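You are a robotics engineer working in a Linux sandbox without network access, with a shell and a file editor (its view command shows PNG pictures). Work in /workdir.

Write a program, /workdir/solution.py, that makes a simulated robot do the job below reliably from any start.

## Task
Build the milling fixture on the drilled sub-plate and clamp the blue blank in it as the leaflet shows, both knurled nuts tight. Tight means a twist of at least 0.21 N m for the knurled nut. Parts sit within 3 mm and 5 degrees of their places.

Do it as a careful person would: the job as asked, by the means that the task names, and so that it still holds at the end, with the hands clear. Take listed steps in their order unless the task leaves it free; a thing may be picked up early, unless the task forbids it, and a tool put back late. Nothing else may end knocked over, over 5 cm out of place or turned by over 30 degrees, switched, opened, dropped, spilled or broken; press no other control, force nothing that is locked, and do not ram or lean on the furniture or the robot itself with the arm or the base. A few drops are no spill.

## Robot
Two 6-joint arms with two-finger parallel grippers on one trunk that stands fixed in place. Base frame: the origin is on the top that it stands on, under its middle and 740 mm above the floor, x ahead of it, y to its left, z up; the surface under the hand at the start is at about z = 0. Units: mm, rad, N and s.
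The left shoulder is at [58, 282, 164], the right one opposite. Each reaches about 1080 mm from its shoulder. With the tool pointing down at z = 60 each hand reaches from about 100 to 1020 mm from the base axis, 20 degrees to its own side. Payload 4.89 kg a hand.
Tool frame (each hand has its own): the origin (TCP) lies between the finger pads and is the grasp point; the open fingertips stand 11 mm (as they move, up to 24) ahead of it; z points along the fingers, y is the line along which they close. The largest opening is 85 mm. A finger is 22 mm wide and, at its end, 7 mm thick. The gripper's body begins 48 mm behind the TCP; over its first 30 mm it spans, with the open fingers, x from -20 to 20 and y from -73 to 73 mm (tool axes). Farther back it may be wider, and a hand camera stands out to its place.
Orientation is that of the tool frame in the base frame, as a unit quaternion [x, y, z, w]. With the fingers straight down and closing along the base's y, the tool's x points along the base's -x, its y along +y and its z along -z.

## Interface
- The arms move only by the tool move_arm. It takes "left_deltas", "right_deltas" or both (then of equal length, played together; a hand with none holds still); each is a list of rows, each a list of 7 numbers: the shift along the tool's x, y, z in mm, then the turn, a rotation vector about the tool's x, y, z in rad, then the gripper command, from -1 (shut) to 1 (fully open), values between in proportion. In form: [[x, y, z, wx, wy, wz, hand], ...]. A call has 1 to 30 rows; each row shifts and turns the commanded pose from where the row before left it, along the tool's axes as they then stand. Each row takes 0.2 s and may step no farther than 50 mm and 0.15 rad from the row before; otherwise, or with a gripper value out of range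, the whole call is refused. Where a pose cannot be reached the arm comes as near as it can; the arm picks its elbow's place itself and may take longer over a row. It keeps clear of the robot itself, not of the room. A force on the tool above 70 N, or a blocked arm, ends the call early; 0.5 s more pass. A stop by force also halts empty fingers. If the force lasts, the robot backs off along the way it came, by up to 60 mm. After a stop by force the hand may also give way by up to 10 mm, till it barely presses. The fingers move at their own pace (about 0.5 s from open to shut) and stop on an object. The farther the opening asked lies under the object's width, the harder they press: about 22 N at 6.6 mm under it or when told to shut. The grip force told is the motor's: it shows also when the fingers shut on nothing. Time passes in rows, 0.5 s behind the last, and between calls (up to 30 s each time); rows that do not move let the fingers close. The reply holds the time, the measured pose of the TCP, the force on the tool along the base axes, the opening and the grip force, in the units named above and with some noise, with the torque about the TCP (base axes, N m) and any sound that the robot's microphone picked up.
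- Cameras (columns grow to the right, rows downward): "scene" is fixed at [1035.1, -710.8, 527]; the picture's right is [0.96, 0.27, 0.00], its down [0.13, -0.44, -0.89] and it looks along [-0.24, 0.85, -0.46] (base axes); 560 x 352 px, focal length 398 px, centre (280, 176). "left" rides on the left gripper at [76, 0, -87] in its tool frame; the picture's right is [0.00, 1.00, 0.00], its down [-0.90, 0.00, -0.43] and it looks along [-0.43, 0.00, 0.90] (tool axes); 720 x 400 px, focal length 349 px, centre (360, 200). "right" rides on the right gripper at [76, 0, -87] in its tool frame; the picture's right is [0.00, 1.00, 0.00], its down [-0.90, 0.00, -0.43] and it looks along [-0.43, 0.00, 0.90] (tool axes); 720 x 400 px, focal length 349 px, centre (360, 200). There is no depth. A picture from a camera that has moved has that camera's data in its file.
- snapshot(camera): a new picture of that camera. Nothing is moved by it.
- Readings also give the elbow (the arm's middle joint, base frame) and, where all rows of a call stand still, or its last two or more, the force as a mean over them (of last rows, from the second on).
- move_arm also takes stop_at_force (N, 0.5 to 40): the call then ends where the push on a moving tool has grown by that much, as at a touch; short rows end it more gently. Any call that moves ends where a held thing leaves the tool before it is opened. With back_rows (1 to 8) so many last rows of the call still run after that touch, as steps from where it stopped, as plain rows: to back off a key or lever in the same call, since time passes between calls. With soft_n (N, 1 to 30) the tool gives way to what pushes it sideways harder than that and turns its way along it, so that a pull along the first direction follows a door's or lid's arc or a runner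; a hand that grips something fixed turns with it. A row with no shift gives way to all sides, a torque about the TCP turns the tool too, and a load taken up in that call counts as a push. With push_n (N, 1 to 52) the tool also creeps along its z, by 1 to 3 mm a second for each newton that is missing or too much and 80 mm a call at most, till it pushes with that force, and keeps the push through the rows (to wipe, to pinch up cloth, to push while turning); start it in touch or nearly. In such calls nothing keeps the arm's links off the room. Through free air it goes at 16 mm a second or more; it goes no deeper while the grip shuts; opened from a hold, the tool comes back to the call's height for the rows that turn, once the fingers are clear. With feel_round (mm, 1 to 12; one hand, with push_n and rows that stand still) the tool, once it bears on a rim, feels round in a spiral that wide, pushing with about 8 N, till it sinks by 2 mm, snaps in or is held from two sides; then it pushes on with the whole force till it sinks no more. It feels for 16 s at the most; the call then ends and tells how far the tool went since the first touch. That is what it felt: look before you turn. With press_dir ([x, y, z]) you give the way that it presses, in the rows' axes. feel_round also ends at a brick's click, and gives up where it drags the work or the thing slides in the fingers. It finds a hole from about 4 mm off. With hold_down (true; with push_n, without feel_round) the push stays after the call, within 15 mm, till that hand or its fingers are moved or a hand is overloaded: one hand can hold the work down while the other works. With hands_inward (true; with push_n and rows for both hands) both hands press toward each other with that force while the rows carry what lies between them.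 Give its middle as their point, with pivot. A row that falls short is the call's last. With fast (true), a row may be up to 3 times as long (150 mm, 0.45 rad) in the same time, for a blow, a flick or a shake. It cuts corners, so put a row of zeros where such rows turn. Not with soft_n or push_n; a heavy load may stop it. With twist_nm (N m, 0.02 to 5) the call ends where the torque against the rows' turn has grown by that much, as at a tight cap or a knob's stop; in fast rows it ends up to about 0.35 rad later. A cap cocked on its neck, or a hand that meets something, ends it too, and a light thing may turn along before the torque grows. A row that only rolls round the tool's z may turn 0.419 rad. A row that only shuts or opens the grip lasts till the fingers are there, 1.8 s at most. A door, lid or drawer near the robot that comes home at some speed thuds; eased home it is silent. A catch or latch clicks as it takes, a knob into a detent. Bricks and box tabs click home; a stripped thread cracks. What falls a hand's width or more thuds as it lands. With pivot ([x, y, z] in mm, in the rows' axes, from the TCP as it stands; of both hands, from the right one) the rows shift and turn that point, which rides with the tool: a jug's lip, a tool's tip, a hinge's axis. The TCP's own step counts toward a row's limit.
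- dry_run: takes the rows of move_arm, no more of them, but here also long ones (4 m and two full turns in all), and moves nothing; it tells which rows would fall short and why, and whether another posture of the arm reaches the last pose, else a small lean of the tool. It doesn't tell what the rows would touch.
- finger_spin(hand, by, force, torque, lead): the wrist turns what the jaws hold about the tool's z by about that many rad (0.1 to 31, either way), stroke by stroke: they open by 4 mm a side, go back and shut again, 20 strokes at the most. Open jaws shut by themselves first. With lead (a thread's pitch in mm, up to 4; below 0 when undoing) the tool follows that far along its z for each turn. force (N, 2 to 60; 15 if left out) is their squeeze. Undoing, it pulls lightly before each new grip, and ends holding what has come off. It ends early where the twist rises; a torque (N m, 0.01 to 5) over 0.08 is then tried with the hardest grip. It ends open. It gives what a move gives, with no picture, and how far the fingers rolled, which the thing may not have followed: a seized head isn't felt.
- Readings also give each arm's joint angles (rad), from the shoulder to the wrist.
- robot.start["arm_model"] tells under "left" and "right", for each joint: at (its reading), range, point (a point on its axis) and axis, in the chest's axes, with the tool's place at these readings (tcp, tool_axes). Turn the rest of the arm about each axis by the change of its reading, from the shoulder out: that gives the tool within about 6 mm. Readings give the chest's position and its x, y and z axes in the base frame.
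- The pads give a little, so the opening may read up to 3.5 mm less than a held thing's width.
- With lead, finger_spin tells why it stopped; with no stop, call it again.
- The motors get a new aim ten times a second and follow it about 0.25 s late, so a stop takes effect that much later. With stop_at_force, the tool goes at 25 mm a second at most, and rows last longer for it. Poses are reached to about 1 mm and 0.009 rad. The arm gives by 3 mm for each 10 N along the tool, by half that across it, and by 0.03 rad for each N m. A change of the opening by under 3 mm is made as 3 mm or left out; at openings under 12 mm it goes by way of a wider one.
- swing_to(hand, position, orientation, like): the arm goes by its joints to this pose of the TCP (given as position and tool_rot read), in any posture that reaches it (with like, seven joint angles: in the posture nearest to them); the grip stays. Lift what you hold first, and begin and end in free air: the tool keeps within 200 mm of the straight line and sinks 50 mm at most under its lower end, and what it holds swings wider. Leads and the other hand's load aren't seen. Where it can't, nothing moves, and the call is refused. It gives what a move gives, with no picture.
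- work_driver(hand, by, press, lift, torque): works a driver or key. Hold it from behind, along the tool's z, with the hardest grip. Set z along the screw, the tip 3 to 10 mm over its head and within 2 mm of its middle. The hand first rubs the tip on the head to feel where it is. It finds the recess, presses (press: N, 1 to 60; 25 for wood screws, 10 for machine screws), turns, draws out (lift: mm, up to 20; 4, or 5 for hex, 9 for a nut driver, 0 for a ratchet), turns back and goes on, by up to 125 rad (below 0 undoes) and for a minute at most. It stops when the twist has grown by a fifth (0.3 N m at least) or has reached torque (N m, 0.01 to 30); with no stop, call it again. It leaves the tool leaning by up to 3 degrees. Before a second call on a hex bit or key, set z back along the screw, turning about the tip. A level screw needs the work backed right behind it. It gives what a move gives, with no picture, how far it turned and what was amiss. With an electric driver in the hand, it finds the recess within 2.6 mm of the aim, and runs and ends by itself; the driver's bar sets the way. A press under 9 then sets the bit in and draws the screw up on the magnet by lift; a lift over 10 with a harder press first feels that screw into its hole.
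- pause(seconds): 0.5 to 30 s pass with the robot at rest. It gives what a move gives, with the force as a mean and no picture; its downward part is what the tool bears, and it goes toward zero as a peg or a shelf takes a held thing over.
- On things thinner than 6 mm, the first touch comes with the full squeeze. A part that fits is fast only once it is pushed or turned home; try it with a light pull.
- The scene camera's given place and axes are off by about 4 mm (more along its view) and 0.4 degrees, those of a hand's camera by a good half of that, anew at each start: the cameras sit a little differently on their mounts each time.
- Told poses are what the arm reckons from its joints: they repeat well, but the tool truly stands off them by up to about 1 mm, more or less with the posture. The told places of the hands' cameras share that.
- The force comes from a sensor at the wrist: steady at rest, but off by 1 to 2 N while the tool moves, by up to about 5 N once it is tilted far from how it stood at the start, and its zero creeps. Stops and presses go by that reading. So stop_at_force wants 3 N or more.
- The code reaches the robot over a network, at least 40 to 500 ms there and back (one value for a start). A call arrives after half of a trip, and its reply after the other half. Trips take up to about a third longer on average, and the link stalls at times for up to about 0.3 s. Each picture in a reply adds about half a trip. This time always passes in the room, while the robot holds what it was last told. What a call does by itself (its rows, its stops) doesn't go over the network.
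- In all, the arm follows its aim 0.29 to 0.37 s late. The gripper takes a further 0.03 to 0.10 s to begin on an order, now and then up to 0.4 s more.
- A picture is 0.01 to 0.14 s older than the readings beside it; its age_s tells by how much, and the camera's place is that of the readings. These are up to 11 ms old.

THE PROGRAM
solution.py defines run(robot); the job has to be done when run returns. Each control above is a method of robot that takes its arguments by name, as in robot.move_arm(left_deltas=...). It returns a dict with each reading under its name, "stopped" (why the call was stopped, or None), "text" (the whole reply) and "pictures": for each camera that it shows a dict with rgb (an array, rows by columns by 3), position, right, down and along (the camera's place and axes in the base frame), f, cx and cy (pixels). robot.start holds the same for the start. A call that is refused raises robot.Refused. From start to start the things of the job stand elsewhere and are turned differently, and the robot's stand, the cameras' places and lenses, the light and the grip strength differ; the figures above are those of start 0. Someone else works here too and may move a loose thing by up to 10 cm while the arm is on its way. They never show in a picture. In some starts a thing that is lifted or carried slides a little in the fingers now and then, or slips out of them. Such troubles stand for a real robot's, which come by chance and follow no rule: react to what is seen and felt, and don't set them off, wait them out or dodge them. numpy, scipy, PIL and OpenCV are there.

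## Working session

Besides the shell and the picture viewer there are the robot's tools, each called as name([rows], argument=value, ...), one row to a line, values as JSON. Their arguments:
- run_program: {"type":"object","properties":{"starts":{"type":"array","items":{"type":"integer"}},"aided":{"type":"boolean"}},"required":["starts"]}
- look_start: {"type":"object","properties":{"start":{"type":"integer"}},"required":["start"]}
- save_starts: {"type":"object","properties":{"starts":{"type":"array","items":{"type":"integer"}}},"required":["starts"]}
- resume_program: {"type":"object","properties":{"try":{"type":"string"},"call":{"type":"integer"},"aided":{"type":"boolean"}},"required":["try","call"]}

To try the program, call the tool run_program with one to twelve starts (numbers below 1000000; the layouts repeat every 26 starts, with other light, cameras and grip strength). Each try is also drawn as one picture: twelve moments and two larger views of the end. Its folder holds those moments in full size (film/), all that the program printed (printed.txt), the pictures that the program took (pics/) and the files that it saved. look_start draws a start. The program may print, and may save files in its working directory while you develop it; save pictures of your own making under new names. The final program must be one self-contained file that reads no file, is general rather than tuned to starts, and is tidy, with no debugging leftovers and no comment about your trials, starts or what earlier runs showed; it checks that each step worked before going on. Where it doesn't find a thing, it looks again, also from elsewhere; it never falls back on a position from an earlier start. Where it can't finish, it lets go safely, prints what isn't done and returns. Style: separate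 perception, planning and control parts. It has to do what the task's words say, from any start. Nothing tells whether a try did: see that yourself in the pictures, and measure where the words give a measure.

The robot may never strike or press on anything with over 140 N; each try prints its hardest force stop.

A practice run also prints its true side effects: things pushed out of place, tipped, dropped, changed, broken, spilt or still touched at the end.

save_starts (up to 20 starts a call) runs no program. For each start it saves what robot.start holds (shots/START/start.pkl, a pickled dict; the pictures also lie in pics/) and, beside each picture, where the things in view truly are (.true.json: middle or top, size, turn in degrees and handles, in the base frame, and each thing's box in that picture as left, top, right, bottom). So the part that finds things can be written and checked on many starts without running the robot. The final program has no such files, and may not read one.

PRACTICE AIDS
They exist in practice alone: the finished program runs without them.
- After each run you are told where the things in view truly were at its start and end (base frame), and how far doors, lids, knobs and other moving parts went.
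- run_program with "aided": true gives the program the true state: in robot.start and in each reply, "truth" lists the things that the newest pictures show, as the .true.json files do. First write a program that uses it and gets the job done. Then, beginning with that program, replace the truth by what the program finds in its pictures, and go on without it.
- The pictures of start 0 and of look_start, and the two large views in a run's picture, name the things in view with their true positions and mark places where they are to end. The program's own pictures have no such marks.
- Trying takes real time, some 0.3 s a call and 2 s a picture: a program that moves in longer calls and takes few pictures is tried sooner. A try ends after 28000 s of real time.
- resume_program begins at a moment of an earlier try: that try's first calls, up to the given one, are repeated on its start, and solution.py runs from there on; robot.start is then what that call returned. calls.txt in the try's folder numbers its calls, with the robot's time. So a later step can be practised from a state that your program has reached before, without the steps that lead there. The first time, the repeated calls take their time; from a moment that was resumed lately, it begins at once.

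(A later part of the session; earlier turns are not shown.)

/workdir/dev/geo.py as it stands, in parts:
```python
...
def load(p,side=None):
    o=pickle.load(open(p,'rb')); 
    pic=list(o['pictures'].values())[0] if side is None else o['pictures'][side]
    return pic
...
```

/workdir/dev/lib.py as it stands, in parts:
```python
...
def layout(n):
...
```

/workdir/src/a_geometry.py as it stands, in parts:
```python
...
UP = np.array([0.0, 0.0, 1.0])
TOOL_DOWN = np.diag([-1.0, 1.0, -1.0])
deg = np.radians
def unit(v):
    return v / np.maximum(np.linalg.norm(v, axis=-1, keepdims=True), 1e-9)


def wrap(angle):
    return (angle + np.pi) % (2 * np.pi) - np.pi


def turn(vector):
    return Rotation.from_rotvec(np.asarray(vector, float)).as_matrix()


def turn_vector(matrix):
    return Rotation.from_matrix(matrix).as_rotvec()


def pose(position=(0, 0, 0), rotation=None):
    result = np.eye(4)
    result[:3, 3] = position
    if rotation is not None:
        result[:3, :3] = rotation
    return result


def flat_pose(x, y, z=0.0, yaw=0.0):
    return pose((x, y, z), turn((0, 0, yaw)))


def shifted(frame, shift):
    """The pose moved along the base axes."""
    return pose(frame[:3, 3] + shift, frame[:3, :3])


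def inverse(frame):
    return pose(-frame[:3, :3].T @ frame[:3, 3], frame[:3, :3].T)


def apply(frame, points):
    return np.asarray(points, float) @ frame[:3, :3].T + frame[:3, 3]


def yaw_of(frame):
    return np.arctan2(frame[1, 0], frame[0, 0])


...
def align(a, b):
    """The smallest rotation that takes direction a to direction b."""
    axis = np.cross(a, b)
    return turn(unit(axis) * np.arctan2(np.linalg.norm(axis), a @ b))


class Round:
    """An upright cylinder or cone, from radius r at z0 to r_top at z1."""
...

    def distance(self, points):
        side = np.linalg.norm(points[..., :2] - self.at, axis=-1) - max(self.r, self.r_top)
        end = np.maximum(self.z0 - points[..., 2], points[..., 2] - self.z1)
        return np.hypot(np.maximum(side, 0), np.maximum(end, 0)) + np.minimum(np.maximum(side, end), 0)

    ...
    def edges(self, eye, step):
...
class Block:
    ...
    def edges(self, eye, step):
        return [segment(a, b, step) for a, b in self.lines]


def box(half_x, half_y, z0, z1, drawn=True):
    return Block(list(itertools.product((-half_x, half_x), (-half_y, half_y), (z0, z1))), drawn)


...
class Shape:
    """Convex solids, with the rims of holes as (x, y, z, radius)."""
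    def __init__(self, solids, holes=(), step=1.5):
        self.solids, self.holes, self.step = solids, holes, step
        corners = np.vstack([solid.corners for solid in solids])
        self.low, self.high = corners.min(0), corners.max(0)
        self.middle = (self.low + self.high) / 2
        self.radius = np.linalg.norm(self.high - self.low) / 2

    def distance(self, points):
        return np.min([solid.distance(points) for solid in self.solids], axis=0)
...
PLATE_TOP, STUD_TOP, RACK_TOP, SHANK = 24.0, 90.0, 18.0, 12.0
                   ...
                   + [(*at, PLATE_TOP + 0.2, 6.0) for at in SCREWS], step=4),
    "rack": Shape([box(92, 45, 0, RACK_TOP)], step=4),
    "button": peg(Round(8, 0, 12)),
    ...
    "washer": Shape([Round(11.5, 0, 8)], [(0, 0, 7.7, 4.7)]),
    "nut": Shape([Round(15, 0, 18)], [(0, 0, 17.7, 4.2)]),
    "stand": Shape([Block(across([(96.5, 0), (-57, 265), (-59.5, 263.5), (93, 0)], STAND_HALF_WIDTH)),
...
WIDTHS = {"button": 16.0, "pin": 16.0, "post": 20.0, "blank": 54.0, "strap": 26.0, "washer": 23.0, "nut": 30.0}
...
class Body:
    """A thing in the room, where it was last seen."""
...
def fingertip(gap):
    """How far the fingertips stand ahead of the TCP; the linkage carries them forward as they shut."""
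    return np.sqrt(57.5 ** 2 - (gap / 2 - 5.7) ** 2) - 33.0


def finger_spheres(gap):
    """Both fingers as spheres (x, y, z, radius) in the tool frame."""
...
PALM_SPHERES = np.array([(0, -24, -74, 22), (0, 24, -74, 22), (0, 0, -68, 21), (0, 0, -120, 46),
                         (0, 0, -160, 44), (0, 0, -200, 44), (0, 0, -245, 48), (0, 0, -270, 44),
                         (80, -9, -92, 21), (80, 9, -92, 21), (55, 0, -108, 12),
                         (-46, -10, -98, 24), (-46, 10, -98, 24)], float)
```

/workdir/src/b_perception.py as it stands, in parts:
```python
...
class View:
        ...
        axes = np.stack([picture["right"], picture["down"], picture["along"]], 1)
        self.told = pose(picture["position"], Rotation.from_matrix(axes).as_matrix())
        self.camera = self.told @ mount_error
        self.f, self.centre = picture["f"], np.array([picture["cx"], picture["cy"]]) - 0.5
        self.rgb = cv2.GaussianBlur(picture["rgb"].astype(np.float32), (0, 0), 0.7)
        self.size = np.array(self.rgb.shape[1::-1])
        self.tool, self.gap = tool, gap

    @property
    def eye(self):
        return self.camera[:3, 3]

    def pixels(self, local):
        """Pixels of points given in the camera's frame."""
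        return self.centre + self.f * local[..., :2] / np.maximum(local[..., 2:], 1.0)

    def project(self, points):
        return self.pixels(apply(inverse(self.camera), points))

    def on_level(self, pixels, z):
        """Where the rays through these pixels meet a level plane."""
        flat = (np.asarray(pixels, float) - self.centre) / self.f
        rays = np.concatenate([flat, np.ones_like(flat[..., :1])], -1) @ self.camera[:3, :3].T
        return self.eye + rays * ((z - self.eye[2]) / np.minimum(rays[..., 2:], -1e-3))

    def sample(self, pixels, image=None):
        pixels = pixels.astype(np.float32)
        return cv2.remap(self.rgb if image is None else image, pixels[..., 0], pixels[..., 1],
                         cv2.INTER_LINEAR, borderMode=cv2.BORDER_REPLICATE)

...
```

View /workdir/pics/m.png

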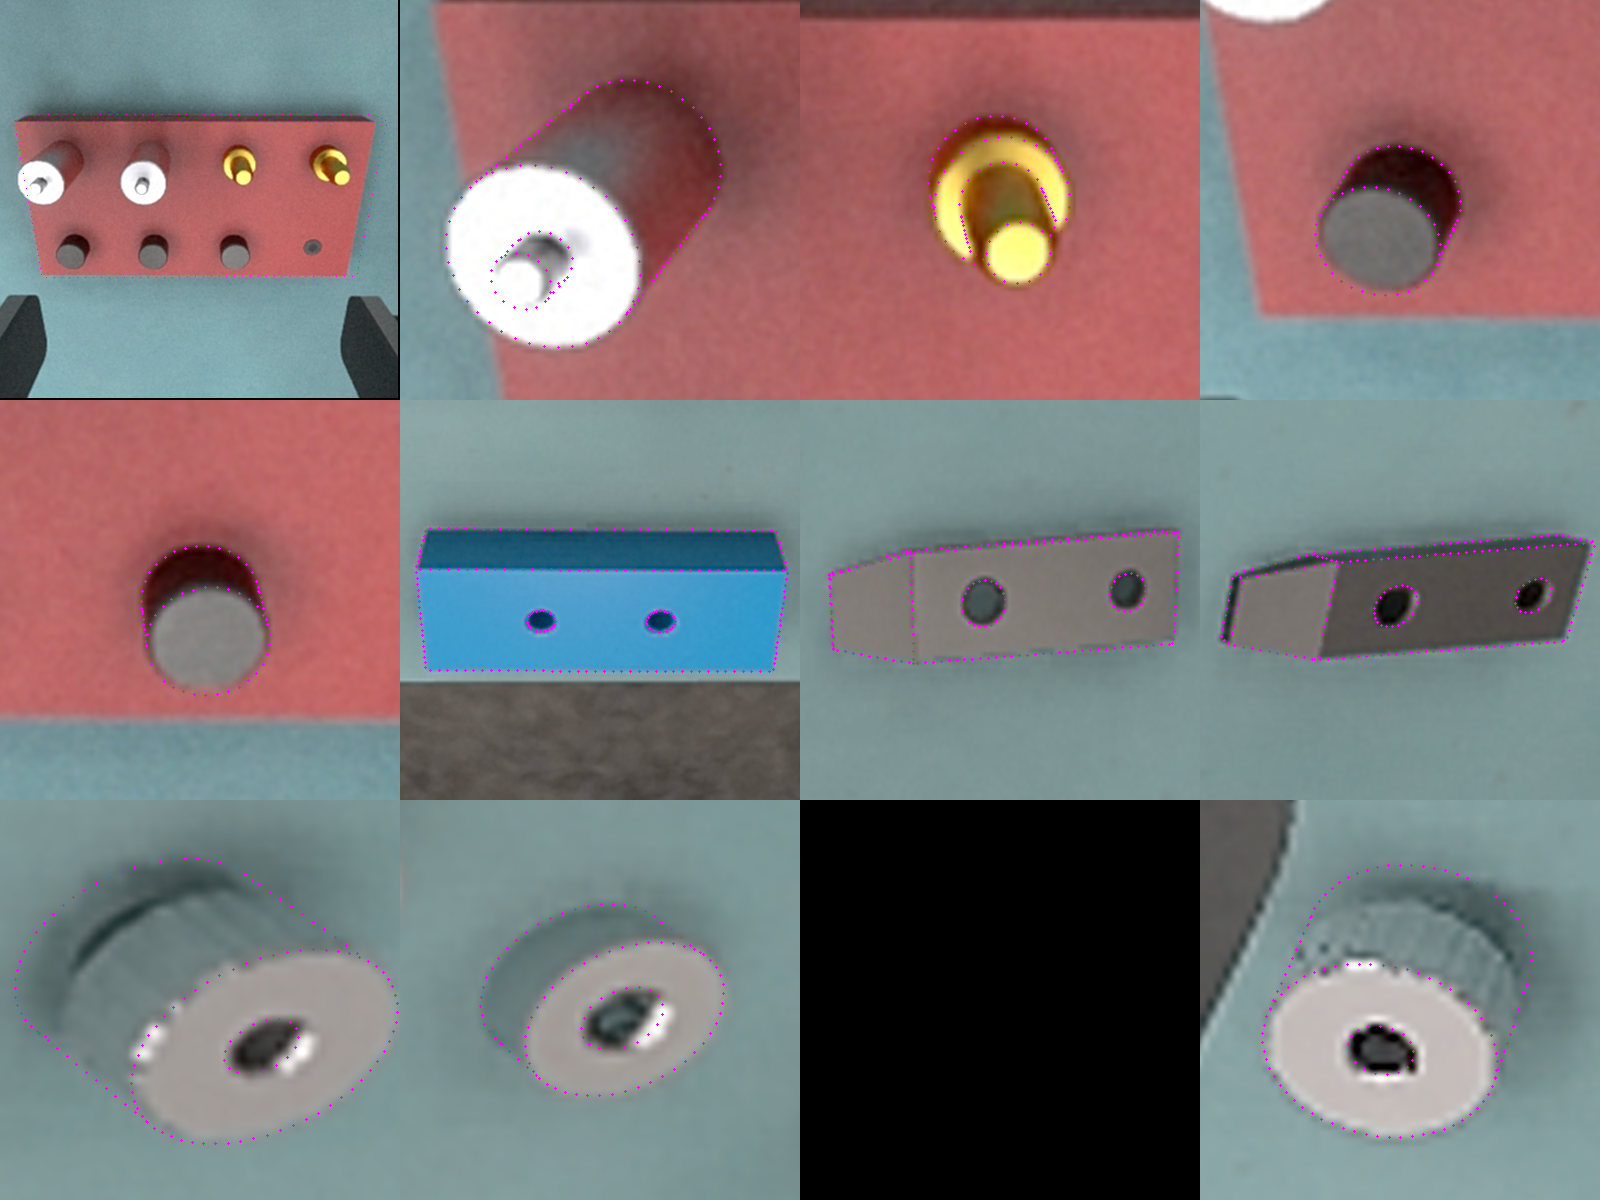

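```bash
cd /workdir && python3 -c "import cv2,scipy,numpy,sys;print(cv2.__version__,scipy.__version__,numpy.__version__,sys.version, hasattr(cv2,'createLineSegmentDetector'))"
python3 - <<'EOF'
import re
p='/workdir/src/a_geometry.py'; s=open(p).read()
s=s.replace('"rack": Shape([box(92, 45, 0, RACK_TOP)], step=4),','"rack": Shape([box(88, 45, 0, RACK_TOP)], step=4),')
s=s.replace('"nut": Shape([Round(15, 0, 18)], [(0, 0, 17.7, 4.2)]),','"nut": Shape([Round(10, 0, 6, rims=(True, False)), Round(15, 6, 18)], [(0, 0, 17.7, 4.2)]),')
s=s.replace('''        self.radius = np.linalg.norm(self.high - self.low) / 2
''','''        self.radius = np.linalg.norm(self.high - self.low) / 2
        self.skin = np.vstack([edge[:, :3] for solid in solids for edge in solid.edges(UP * 1e3, 8.0)])
''')
s=s.replace('''    def distance(self, points):
        return self.shape.distance(apply(inverse(self.pose), points))
''','''    @property
    def middle(self):
        return apply(self.pose, self.shape.middle)

    def distance(self, points, radii=0.0, horizon=40.0):
        """Distance from spheres; beyond the horizon it is that of the bounding box."""
        local = apply(inverse(self.pose), points)
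        outside = np.maximum(np.maximum(self.shape.low - local, local - self.shape.high), 0)
        result = np.sqrt((outside ** 2).sum(-1))
        near = result - radii < horizon
        if near.any():
            result[near] = self.shape.distance(local[near])
        return result - radii
''')
open(p,'w').write(s)
EOF
cat > src/c_planning.py <<'EOF'


# ======================================================================================
# Planning
# ======================================================================================

ROLL_LIMIT = 2.85
NEEDED = np.array([5.0, 8.0, 0.7])       # least spare reach, arm clearance and hand clearance
WANTED = np.array([35.0, 30.0, 6.0])     # more than this brings no further benefit
STANDOFF = 55.0                          # the hand looks at a part from this far back
FINGER_FLOOR = {"button": 1.6, "pin": 1.6, "post": 12.0, "blank": 4.0, "strap": 1.6, "washer": 1.4, "nut": 4.5}
ENTRY = {"button": SHANK, "pin": SHANK, "post": SHANK, "blank": 16.0, "strap": 30.0, "washer": 18.0, "nut": 10.0}


def tool_pose(position, yaw, lean=0.0):
    """The tool pointing down, turned by yaw and leaning about its closing axis, camera side low."""
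    return pose(position, turn((0, 0, yaw)) @ turn((0, -lean, 0)) @ TOOL_DOWN)


def backed(tool, distance):
    return shifted(tool, -distance * tool[:3, 2])


def raised(frame, height):
    return shifted(frame, height * UP)


def on_all(frames, points):
    """Points placed by each of several poses."""
    return np.einsum("nij,mj->nmi", frames[:, :3, :3], points) + frames[:, None, :3, 3]


class Reach:
    """Closed-form model of one arm with its elbow up, for reach and clearance."""

    def __init__(self, start, side):
        model = start["arm_model"][side]
        base, shoulder, _, elbow, wrist, knuckle, roll = np.array(model["point"]) + start["chest position"]
        axes = unit(np.array(model["axis"]))
        self.base, self.outward = base, np.sign(base[1])
        self.upper, self.fore = (np.linalg.norm(np.cross(link, axes[1])) for link in (elbow - shoulder, wrist - elbow))
        self.upper_offset, self.fore_offset, self.hand_offset = (
            abs((point - base) @ axes[1]) for point in (shoulder, elbow, knuckle))
        self.neck = abs((roll - knuckle) @ axes[5])
        self.hand = abs((np.add(model["tcp"], start["chest position"]) - knuckle) @ axes[6])

    def solve(self, tools):
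        """Spare reach, the wrist's roll and spheres round the links, for each tool pose."""
        along = tools[:, :3, 2]
        head = tools[:, :3, 3] - self.hand * along - self.base
        span = np.maximum(np.hypot(head[:, 0], head[:, 1]), self.hand_offset)
        heading = np.arctan2(head[:, 1], head[:, 0]) + self.outward * np.arcsin(self.hand_offset / span)
        ahead = np.stack([np.cos(heading), np.sin(heading), 0 * heading], 1)
        inward = self.outward * np.cross(ahead, UP)
        neck = self.outward * unit(np.cross(inward, along))
        wrist = head - self.neck * neck - self.hand_offset * inward
        length = np.linalg.norm(wrist, axis=1)
        cosine = (self.upper ** 2 + length ** 2 - self.fore ** 2) / (2 * self.upper * length)
        rise = np.arctan2(wrist[:, 2], (wrist * ahead).sum(1)) + np.arccos(np.clip(cosine, -1, 1))
        elbow = self.upper * (np.cos(rise)[:, None] * ahead + np.sin(rise)[:, None] * UP)
        roll = np.arctan2(-(tools[:, :3, 1] * neck).sum(1), -(tools[:, :3, 0] * neck).sum(1))
        spare = np.min([self.upper + self.fore - length, length - 230, 300 * (ROLL_LIMIT - abs(roll))], axis=0)
        links = [(share * elbow + self.upper_offset * inward, 50 if share < 0.75 else 77)
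                 for share in (0.25, 0.33, 0.41, 0.49, 0.57, 0.65, 0.73, 0.8, 0.87, 0.94, 1.0)]
        links += [(elbow + offset * inward, 66) for offset in (20, 55, 90)]
        links += [(elbow + share * (wrist - elbow) + self.fore_offset * inward, 62 - 14 * share)
                  for share in np.linspace(0, 1, 11)]
        links += [(wrist + offset * inward, 50) for offset in (-15, 50, 90, 130)]
        links += [(head - share * self.neck * neck, 48) for share in (0, 0.5, 1, 1.2)]
        centres = np.stack([centre for centre, _ in links], 1) + self.base
        return spare, roll, heading, centres, np.array([radius for _, radius in links], float)

    def margins(self, tools, gap, obstacles, load=None):
        """Spare reach, arm clearance and hand clearance (n x 3); load is a Body in the tool frame."""
        tools = np.asarray(tools)
        spare, _, _, centres, radii = self.solve(tools)
        result = np.stack([spare, 0 * spare - 1, 0 * spare - 1], 1)
        live = spare > -30
        hand = np.vstack([finger_spheres(gap), PALM_SPHERES])
        if load is not None:
            hand = np.vstack([hand, np.pad(apply(load.pose, load.shape.skin), ((0, 0), (0, 1)))])
        parts = ((centres[live], radii), (on_all(tools[live], hand[:, :3]), hand[:, 3]))
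        for column, (points, radii) in enumerate(parts if live.any() else (), 1):
            low, high = points.min(1) - radii.max() - 40, points.max(1) + radii.max() + 40
            clear = (points[..., 2] - radii).min(1)
            for body in obstacles:
                near = np.linalg.norm(np.clip(body.middle, low, high) - body.middle, axis=1) < body.shape.radius
                if near.any():
                    clear[near] = np.minimum(clear[near], body.distance(points[near], radii).min(1))
            result[live, column] = clear
        return result

    def merit(self, tools, gap, obstacles, lift=0.0):
        """How comfortably the hand works at each pose, coming and going; -inf where it cannot."""
        tools = np.asarray(tools)
        result = np.full(len(tools), -np.inf)
        live = np.flatnonzero(np.all(self.margins(tools, gap, obstacles) >= NEEDED, axis=1))
        if len(live):
            ways = [[way for share in (0.12, 0.35, 0.65, 1.0)
                     for way in (backed(tools[i], share * STANDOFF), raised(tools[i], max(6.0, share * lift)))]
                    for i in live]
            least = self.margins(np.concatenate(ways), gap, obstacles).reshape(len(live), -1, 3).min(1)
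            comfort = np.sqrt(np.clip((least - NEEDED) / (WANTED - NEEDED), 0, 1)).sum(1)
            result[live] = np.where(np.all(least >= NEEDED, axis=1), comfort, -np.inf)
        return result

    def coordinates(self, tool):
        """Position, lean vector and unwrapped yaw: straight lines in these keep the roll in range."""
        _, roll, heading, _, _ = self.solve(tool[None])
        lean = align(-UP, tool[:3, 2])
        yaw, guess = yaw_of(lean.T @ tool[:3, :3] @ TOOL_DOWN), heading[0] + roll[0]
        return np.array([*tool[:3, 3], *turn_vector(lean)[:2], guess + wrap(yaw - guess)])

    def line(self, start, goal, step=10.0, turn_step=0.05):
        """Evenly spaced poses after start, up to goal."""
        a, b = self.coordinates(start), self.coordinates(goal)
        count = int(max(np.linalg.norm(b[:3] - a[:3]) / step, np.linalg.norm(b[3:] - a[3:]) / turn_step)) + 1
        return [pose(c[:3], turn((c[3], c[4], 0)) @ turn((0, 0, c[5])) @ TOOL_DOWN)
                for c in np.linspace(a, b, count + 1)[1:]]

    def within_reach(self, tool):
        """The pose, drawn toward the arm's base as far as it takes to reach it."""
        inward = unit((self.base - tool[:3, 3]) * (1, 1, 0))
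        drawn = np.array([shifted(tool, distance * inward) for distance in np.arange(0, 200, 5.0)])
        return drawn[np.argmax(self.solve(drawn)[0] > NEEDED[0])]

    def route(self, start, goal, gap, obstacles, load=None):
        """Waypoints of a low, clear way to the goal, or None."""
        needed = np.minimum((2.0, 8.0, 9.0), self.margins([start, goal], gap, obstacles, load).min(0) - 0.5)
        top = max(start[2, 3], goal[2, 3])
        ways = [[]] + [[self.within_reach(raised(end, top + extra - end[2, 3])) for end in (start, goal)]
                       for extra in (0, 15, 30, 50, 75, 110, 160, 220, 300)]
        random = np.random.default_rng(0)
        for _ in range(60):
            first, last = ways[random.integers(1, 10)]
            between = self.line(first, last)
            via = shifted(between[random.integers(len(between))], random.normal(0, 70, 3))
            ways.append([first, self.within_reach(via), last])
        for way in ways:
            stops = [start, *way, goal]
            legs = (self.line(a, b) for a, b in zip(stops, stops[1:]))
            if all(np.all(self.margins(leg, gap, obstacles, load) >= needed) for leg in legs):
                return stops[1:]
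        return None


def grips(kind, lean):
    """Tool poses, in a part's own frame, that hold it with the pads flat on its sides."""
    depth = 7.0
    height = FINGER_FLOOR[kind] + depth * np.cos(lean) + 11 * abs(np.sin(lean))
    yaws = (0.0, np.pi) if kind in ("blank", "strap") else deg(np.arange(0, 360, 15))
    along = -6.0 if kind == "strap" else 0.0
    return [backed(tool_pose((along, 0, height), yaw, lean), fingertip(WIDTHS[kind]) - depth) for yaw in yaws]


def opening(kind):
    return WIDTHS[kind] + 12.0


@dataclass
class Transfer:
    """A hand's pose in the part's frame, and the part's pose at its goal."""
    grip: np.ndarray
    goal: np.ndarray
    merit: float


def plan_transfer(reach, kind, source, goal, obstacles, leans=LEANS):
    """The best grip that serves both where a part lies and where it is to go, or None."""
    best = None
    for lean in leans:
        bonus = -2.2 * abs(lean)
        if best is not None and best.merit >= 6 + bonus:
            break
        held = np.array(grips(kind, lean))
        picks = reach.merit(source @ held, opening(kind), obstacles, clearing_height(kind, source))
        if np.isinf(picks).all():
            continue
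        places = reach.merit(goal @ held, opening(kind), obstacles, clearing_height(kind, goal))
        rolls = [reach.solve(end @ held)[1] for end in (source, goal)]
        merit = (picks - 0.1 * abs(rolls[0]))[:, None] + (places - 0.1 * abs(rolls[1])) + bonus
        if kind == "strap":
            merit[~np.eye(len(held), dtype=bool)] = -np.inf
        i, j = np.unravel_index(merit.argmax(), merit.shape)
        if merit[i, j] > (best.merit if best else -np.inf):
            best = Transfer(held[i], goal @ held[j] @ inverse(held[i]), merit[i, j])
    return best


def clearing_height(kind, frame):
    """How far a part is raised straight up to come clear of where it rests."""
    return (ENTRY[kind] if frame[2, 3] > RACK_TOP / 2 else 0.0) + 12.0
EOF
sed -i 's/^STANDOFF = 55.0 .*/&\nLEANS = deg([0, 7, -7, 14, -14, 21, -21, 28, -28, 35, -35])/' src/c_planning.py
cat > dev/t8.py <<'EOF'
exec(open('/workdir/dev/lib.py').read())
sys.path.insert(0,'dev'); from kin import Kin
st=pickle.load(open('shots/0/start.pkl','rb'))
S=Body('stand',flat_pose(214,110,0,np.pi))
for side,qs in (('left',[(-.45,1.2),(-.35,.84),(-.25,.84),(-.12,.885),(0,.927),(.15,.977),(.3,1.03)]),('right',[(.39,1.3),(.42,1.17),(.48,1.11),(.55,1.1),(.65,1.1)])):
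    K=Kin(st,side); R=Reach(st,side); print(vars(R))
    for q1,q2 in qs:
        q=np.array([q1,q2,.5,q2+.5,1.571,1.0]); p,Rm,P,A=K.fk(q); T=pose(p,Rm)
        sp,roll,h,c,r=R.solve(T[None]); print(side,q1,q2,p,sp,roll,h,R.margins([T],50,[S]), R.coordinates(T)[3:], np.abs(R.line(T,T)[0]-T).max().round(4))
EOF
python3 dev/t8.py
```

```text
4.12.0 1.16.1 2.3.5 3.13.15 (main, Aug  5 2026, 12:25:43) [GCC 15.3.0] True
{'base': array([ 59.9, 420.1, 164.1]), 'outward': np.float64(1.0), 'upper': np.float64(425.022363003389), 'fore': np.float64(392.02829933540875), 'upper_offset': np.float64(138.00926854934647), 'fore_offset': np.float64(6.951872928132528), 'hand_offset': np.float64(134.0109318361944), 'neck': np.float64(100.02600780120426), 'hand': np.float64(242.07955579204565)}
left -0.45 1.2 [915.05 684.35  25.55] [25.31] [1.] [0.45] [[ 25.31 -27.73   4.38]] [0.   0.   1.45] 0.0
left -0.35 0.84 [855.63 567.9  295.41] [25.31] [1.] [0.35] [[ 25.31  -6.06 274.24]] [0.   0.   1.35] 0.0
left -0.25 0.84 [866.41 487.72 295.41] [25.31] [1.] [0.25] [[ 25.31  -4.01 274.24]] [0.   0.   1.25] 0.0
left -0.12 0.885 [884.35 384.52 263.63] [25.31] [1.] [0.12] [[ 25.31  -3.68 242.46]] [0.   0.   1.12] 0.0
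left 0 0.927 [887.87 286.08 233.34] [25.31] [1.] [-0.] [[ 25.31  -2.48 212.17]] [0. 0. 1.] 0.0
left 0.15 0.977 [873.03 161.67 196.57] [25.31] [1.] [-0.15] [[ 25.31  -2.07 175.4 ]] [ 0.   -0.    0.85] 0.0
left 0.3 1.03 [838.18  39.07 156.85] [25.31] [1.] [-0.3] [[ 25.31  -1.63 135.68]] [ 0.  -0.   0.7] 0.0
{'base': array([  59.9, -419.9,  164.1]), 'outward': np.float64(-1.0), 'upper': np.float64(425.0249097204097), 'fore': np.float64(391.97924430059965), 'upper_offset': np.float64(138.0029343288217), 'fore_offset': np.float64(6.992987694386595), 'hand_offset': np.float64(134.0406406266388), 'neck': np.float64(99.99249169117812), 'hand': np.float64(242.01037109535744)}
right 0.39 1.3 [833.26  42.88 -53.29] [25.38] [-1.] [0.39] [[ 25.38   0.07 -74.46]] [-0.   -0.   -0.61] 0.0
right 0.42 1.17 [810.02  61.84  49.08] [25.38] [-1.] [0.42] [[25.38 -2.81 27.91]] [-0.   -0.   -0.58] 0.0
right 0.48 1.11 [771.78 101.79  95.71] [25.38] [-1.] [0.48] [[25.38 -1.21 74.54]] [-0.   -0.   -0.52] 0.0
right 0.55 1.1 [732.04 149.37 103.42] [25.38] [-1.] [0.55] [[25.38 -3.88 82.25]] [-0.   -0.   -0.45] 0.0
right 0.65 1.1 [671.84 213.63 103.42] [25.38] [-1.] [0.65] [[25.38 -2.76 82.25]] [-0.   -0.   -0.35] 0.0
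```

```bash
cd /workdir && cat > dev/t9.py <<'EOF'
exec(open('/workdir/dev/lib.py').read())
st=pickle.load(open('shots/0/start.pkl','rb'))
L,R=Reach(st,'left'),Reach(st,'right')
def desc(reach,src,tr,obs,kind):
    if tr is None: return 'NONE'
    a,b=src@tr.grip,tr.goal@tr.grip
    m=reach.margins([a,b],opening(kind),obs)
    return f"m{tr.merit:.1f} lean{np.degrees(np.arcsin(tr.grip[2,0])):.0f} yaw {np.degrees(reach.coordinates(a)[5]):.0f}>{np.degrees(reach.coordinates(b)[5]):.0f} {m[0,:2].round(0)}{m[1,:2].round(0)}"
for n in [int(a) for a in sys.argv[1:]]:
    B=layout(n); P=B[0].pose; t0=time.time(); print('layout',n)
    for kind,holes in (('button',BUTTON_HOLES),('pin',PIN_HOLES),('post',POST_HOLES)):
        parts=[b for b in B if b.kind==kind]
        for part,h in zip(parts[::-1],holes):
            obs=[b for b in B if b is not part]; goal=P@pose((*h,24))
            tr=plan_transfer(R,kind,part.pose,goal,obs)
            if tr is None:
                mid=P@pose((*holes[-1],24))
                t1=plan_transfer(R,kind,part.pose,mid,obs); t2=plan_transfer(L,kind,mid,goal,obs)
                print(' ',kind,h,'R',desc(R,part.pose,t1,obs,kind),'| L',desc(L,mid,t2,obs,kind))
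            elif n==0: print(' ',kind,h,'R',desc(R,part.pose,tr,obs,kind))
            part.pose=goal
    for b in B:
        if b.kind=='stand': b.pose=shifted(b.pose,(0,-110-b.pose[1,3],0))
    goals={'blank':[P@pose((0,0,36))],'strap':[P@flat_pose(97,0,60,np.pi),P@flat_pose(-97,0,60,0)],'washer':[P@pose((x,0,72)) for x in (-92,92)],'nut':[P@pose((x,0,80)) for x in (-92,92)]}
    for kind,gs in goals.items():
        for part,goal in zip([b for b in B if b.kind==kind],gs):
            obs=[b for b in B if b is not part]
            tr=plan_transfer(L,kind,part.pose,goal,obs); print(' ',kind,part.pose[:2,3],round(np.degrees(yaw_of(part.pose))),desc(L,part.pose,tr,obs,kind)); part.pose=goal
    print('  time',round(time.time()-t0,1))
EOF
python3 dev/t9.py 0 8 10
```

```text
layout 0
  button (58.0, 0.0) R m4.0 lean-35 yaw 15>60 [217.  75.][76.  9.]
  button (-58.0, 16.0) R m5.4 lean-14 yaw -0>-0 [148.  98.][77. 30.]
  button (-58.0, -16.0) R m4.5 lean-7 yaw -0>45 [128. 127.][27.  9.]
  pin (24.0, 0.0) R m4.6 lean-28 yaw 15>45 [226.  52.][82. 19.]
  pin (-24.0, 0.0) R m5.1 lean-21 yaw -0>60 [211.  42.][75. 33.]
  post (128.0, 0.0) R m5.8 lean0 yaw 30>60 [132. 106.][42. 35.] | L m4.4 lean-21 yaw -75>-30 [91. 12.][210.  40.]
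  post (-128.0, 0.0) R m5.8 lean0 yaw 0>60 [143. 128.][42. 35.]
  blank [993. 107.] 75 NONE
  strap [723. 313.] -59 m5.7 lean0 yaw -59>-90 [253. 146.][107. 110.]
  strap [828. 408.] -83 m5.4 lean-7 yaw 97>-90 [149. 161.][47. 44.]
  washer [933. 344.] 153 m5.7 lean-7 yaw 3>-15 [ 76. 129.][67. 56.]
  washer [930. 389.] 177 m6.0 lean0 yaw 12>-0 [ 50. 161.][101. 108.]
  nut [1000.  360.] -153 m5.4 lean-14 yaw 12>-15 [ 39. 116.][96. 41.]
  nut [953. 289.] 158 m5.7 lean-7 yaw -7>-0 [ 50. 122.][131.  99.]
  time 4.3
layout 8
  post (128.0, 0.0) R m5.8 lean0 yaw 30>60 [132. 121.][42. 35.] | L m4.3 lean-21 yaw -75>-60 [91. 12.][183.  25.]
  blank [1001.   38.] 80 NONE
  strap [740. 361.] -105 m5.7 lean0 yaw 75>90 [237. 159.][107. 102.]
  strap [823. 364.] -102 m5.5 lean-7 yaw 78>-90 [159. 142.][47. 48.]
  washer [886. 357.] -150 m5.7 lean-7 yaw -0>-15 [125. 138.][67. 45.]
  washer [941. 423.] 165 m5.9 lean0 yaw 15>-0 [ 39. 159.][101. 100.]
  nut [942. 314.] -177 m5.7 lean-7 yaw 3>-15 [ 64. 124.][64. 46.]
  nut [988. 400.] -177 m5.5 lean-7 yaw 3>-0 [ 24. 151.][131.  95.]
  time 3.9
layout 10
  post (128.0, 0.0) R m5.8 lean0 yaw 30>60 [132.  45.][42. 35.] | L m4.3 lean-21 yaw -75>-60 [91. 10.][183.  25.]
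  blank [967.  17.] 92 NONE
  strap [753. 384.] -104 m5.7 lean0 yaw 76>90 [226. 170.][107.  97.]
  strap [815. 335.] -90 m5.5 lean-7 yaw 90>-90 [158. 136.][47. 48.]
  washer [927. 302.] 149 m5.7 lean-7 yaw -1>-15 [ 78. 120.][67. 55.]
  washer [858. 356.] 157 m6.0 lean0 yaw 7>-0 [120. 149.][101.  94.]
  nut [979. 287.] -150 m5.5 lean-7 yaw 0>-15 [ 23. 121.][64. 61.]
  nut [859. 464.] -178 m6.0 lean0 yaw 17>-0 [120. 181.][ 99. 100.]
  time 3.1
```

```bash
cd /workdir && sed -i 's/bonus = -2.2 \* abs(lean)/bonus = -2.2 * abs(lean) - 0.4 * (lean != 0)/' src/c_planning.py && cat > dev/t10.py <<'EOF'
exec(open('/workdir/dev/lib.py').read())
st=pickle.load(open('shots/0/start.pkl','rb'))
L,R=Reach(st,'left'),Reach(st,'right')
B=layout(0); P=B[0].pose
obs=B[:2]
for kind,holes in (('button',BUTTON_HOLES),('pin',PIN_HOLES),('post',POST_HOLES)): obs+=[Body(kind,P@pose((*h,24))) for h in holes]
obs+=[Body('stand',shifted(b.pose,(0,-110-b.pose[1,3],0))) for b in B if b.kind=='stand']
for yaw in (70,80,90,100,115,130):
    print('yaw',yaw)
    for x in (935,945,955,970,985):
        row=[]
        for y in (20,60,100,140,180,220):
            src=flat_pose(x,y,0,deg(yaw))
            if B[0].distance(apply(src,SHAPES['blank'].skin)).min()<3: row.append('  xx  '); continue
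            tr=plan_transfer(L,'blank',src,P@pose((0,0,36)),obs)
            row.append('  --  ' if tr is None else f'{tr.merit:.1f}/{-np.degrees(np.arcsin(tr.grip[2,0])):3.0f}')
        print('  x',x,*row)
EOF
time python3 dev/t10.py; grep -h "go \[" runs/011_start10/log.txt | cut -c1-230 | sed -n 14,40p
```

```text
yaw 70
  x 935   xx     xx     xx     xx     xx     xx  
  x 945   xx     xx     xx     xx     xx     xx  
  x 955   --     --     --     --     --   3.7/ 21
  x 970   --     --     --     --     --     --  
  x 985   --     --     --     --     --     --  
yaw 80
  x 935   xx     xx     xx     xx     xx     xx  
  x 945   --     --     --     --     --   3.6/ -7
  x 955   --     --     --     --     --     --  
  x 970   --     --     --     --     --     --  
  x 985   --     --     --     --     --     --  
yaw 90
  x 935   --     --     --     --     --     --  
  x 945   --   2.9/ 35 3.2/ 28 3.5/ 21 3.7/-14 3.9/  7
  x 955   --     --   3.4/ 35 3.7/ 28 3.9/ 21 4.1/-14
  x 970   --     --     --     --   3.2/-35 3.3/-35
  x 985   --     --     --     --     --     --  
yaw 100
  x 935   xx     xx     xx     xx     xx     xx  
  x 945   --   3.1/ 21 3.4/ 21 3.7/ 14 3.9/ 14 4.0/  7
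  x 955 3.6/ 35 3.8/ 35 4.1/ 28 4.3/ 21 4.4/ 21 4.5/ 14
  x 970   --   3.5/ 35 3.7/ 35 3.9/ 28 4.1/ 21 4.2/ 21
  x 985   --     --   3.2/ 35 3.5/ 35 3.7/ 35 3.8/ 28
yaw 115
  x 935   xx     xx     xx     xx     xx     xx  
  x 945   xx     xx     xx     xx     xx     xx  
  x 955 4.1/ 28 4.3/ 28 4.5/ 21 4.6/ 14 4.8/ 14 4.8/ 14
  x 970 3.9/ 35 4.1/ 28 4.3/ 28 4.4/ 21 4.5/ 21 4.6/ 14
  x 985 3.6/ 35 3.9/ 35 4.0/ 28 4.2/ 28 4.3/ 21 4.4/ 21
yaw 130
  x 935   xx     xx     xx     xx     xx     xx  
  x 945   xx     xx     xx     xx     xx     xx  
  x 955   xx     xx     xx     xx     xx     xx  
  x 970 4.2/ 28 4.3/ 28 4.5/ 21 4.6/ 21 4.7/ 14 4.8/ 14
  x 985 4.0/ 35 4.2/ 28 4.3/ 28 4.5/ 21 4.6/ 21 4.6/ 14
l go [947.08  75.22 150.21]  -> [947.3  71.9 150.9] e [ 0.  2. -4.] f [-0.3 -0.5  2. ] tq [0.11 0.13 0.05] gap 0.0 22.7 t 42.4
l go [947.08  75.22  58.21]  -> [948.1  75.8  59.3] e [-4. -3.  1.] f [ 0.1 -0.4  2.2] tq [0.13 0.19 0.03] gap 0.0 22.4 t 45.4 the left forearm leant on something, up to 58 N hardest press of base, trunk or arm so far: 58 N
l go [947.08  75.22  44.21] {'stop_at_force': 4} -> [948.1  76.2  49.6] e [-5. -7.  1.] f [-0.5 -0.3  4.5] tq [0.11 0.19 0.03] gap 0.0 18.2 t 48.0 the left forearm leant on something, up to 56 N hardest press of base, trunk or arm
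l go [948.1  76.2  49.6]  -> [948.1  76.2  49.6] e [2. 2. 2.] f [-0.5 -0.8  4.7] tq [0.1  0.13 0.04] gap 0.0 18.1 t 49.6 hardest press of base, trunk or arm so far: 58 N
l go [948.1  76.2  46.6]  -> [948.1  76.3  49.6] e [-0. -2.  0.] f [-0.7 -0.3  9.3] tq [0.11 0.17 0.03] gap 0.0 18.4 t 51.2 hardest press of base, trunk or arm so far: 58 N
l go [940.1  91.2  46.6]  -> [941.4  90.9  49.7] e [-1. -6. -0.] f [ 1.4 -2.8  9.1] tq [0.07 0.05 0.03] gap 0.0 17.6 t 52.9 hardest press of base, trunk or arm so far: 58 N
l go [932.1 106.2  46.6]  -> [933.  105.4  49.8] e [-3. -6. -1.] f [ 2.1 -1.9  8.9] tq [ 0.03  0.07 -0.01] gap 0.0 17.2 t 54.6 hardest press of base, trunk or arm so far: 58 N
l go [924.1 121.2  46.6]  -> [925.3 121.   49.8] e [-3. -6. -1.] f [ 0.8 -3.4  9.3] tq [ 0.09  0.13 -0.01] gap 0.0 17.6 t 56.3 hardest press of base, trunk or arm so far: 58 N
l go [924.1 121.2 126.6]  -> [924.7 121.7 125.4] e [2. 2. 0.] f [ 0.  -0.1  1.5] tq [ 0.05  0.09 -0.03] gap 0.0 22.8 t 57.9 hardest press of base, trunk or arm so far: 58 N
l go [859. 464. 150.]  -> [860.7 463.3 149.9] e [ 0.  0. -2.] f [-0.7 -0.2  0.4] tq [ 0.05 -0.1  -0.01] gap 50.1 0.0 t 61.5 hardest press of base, trunk or arm so far: 58 N
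l go [859.  464.   26.5]  -> [859.8 464.4  26.9] e [-2.  4.  0.] f [ 0.2 -0.3  0.4] tq [ 0.03  0.02 -0.02] gap 50.1 0.0 t 65.4 hardest press of base, trunk or arm so far: 58 N
l go [859.  464.   26.5]  -> [859.4 463.3  26.9] e [ 4.  0. -2.] f [0.1 0.2 0. ] tq [-0.02  0.01 -0.01] gap 30.0 27.6 t 67.1 hardest press of base, trunk or arm so far: 58 N
l go [859.  464.  136.5]  -> [859.2 463.6 137.4] e [ 4.  0. -2.] f [ 0.  -0.4 -1.2] tq [ 0.08  0.03 -0.01] gap 30.0 27.6 t 69.0 hardest press of base, trunk or arm so far: 58 N
l go [835. 202. 122.]  -> [835.4 202.6 122. ] e [ 4.  0. -2.] f [-0.1  0.4 -0.4] tq [-0.05  0.01  0.  ] gap 30.0 28.3 t 73.0 hardest press of base, trunk or arm so far: 58 N
l go [835. 202.  92.] {'stop_at_force': 4} -> [835.4 202.1 113.9] e [ 4.  0. -2.] f [-0.1 -0.2  0.5] tq [-0.02  0.05 -0.01] gap 30.0 28.2 t 75.2 hardest press of base, trunk or arm so far: 58 N stopped in row 6 (left hand): the fo
l go [835.4 202.1 113.9]  -> [835.4 202.1 113.9] e [ 0. -0.  2.] f [-0.1  0.1  0.5] tq [-0.05  0.05  0.01] gap 30.0 27.7 t 76.7 hardest press of base, trunk or arm so far: 58 N
l go [835.4 202.1 113.9] {'push_n': 6, 'feel_round': 3} -> [835.2 202.1 113.7] e [-0. -8. -0.] f [ 1.3 -0.2  1.1] tq [-0.03 -0.01 -0.03] gap 30.0 28.4 t 80.7 the left tool went since the first touch: [-0.1, 0.0, -0.1] hardest pres
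l go [835.2 202.1 113.7] {'push_n': 5} -> [835.2 201.7 113.5] e [-2.  3.  1.] f [-0.5  0.1  2.5] tq [0.03 0.   0.03] gap 30.0 27.9 t 82.9 hardest press of base, trunk or arm so far: 58 N
l go [835.2 201.7 113.5] {'push_n': 5} -> [834.7 201.6 113.2] e [-1. -2.  2.] f [-1.  -1.5  3.5] tq [-0.1   0.06  0.02] gap 30.0 28.0 t 84.9 hardest press of base, trunk or arm so far: 58 N
l go [834.7 201.6 113.2] {'push_n': 5} -> [834.3 201.8 113. ] e [ 2. -0. -6.] f [-1.8 -1.6  3.3] tq [-0.04  0.05  0.01] gap 30.0 27.9 t 86.8 hardest press of base, trunk or arm so far: 58 N
real	0m4.695s
user	0m4.644s
sys	0m0.240s
```

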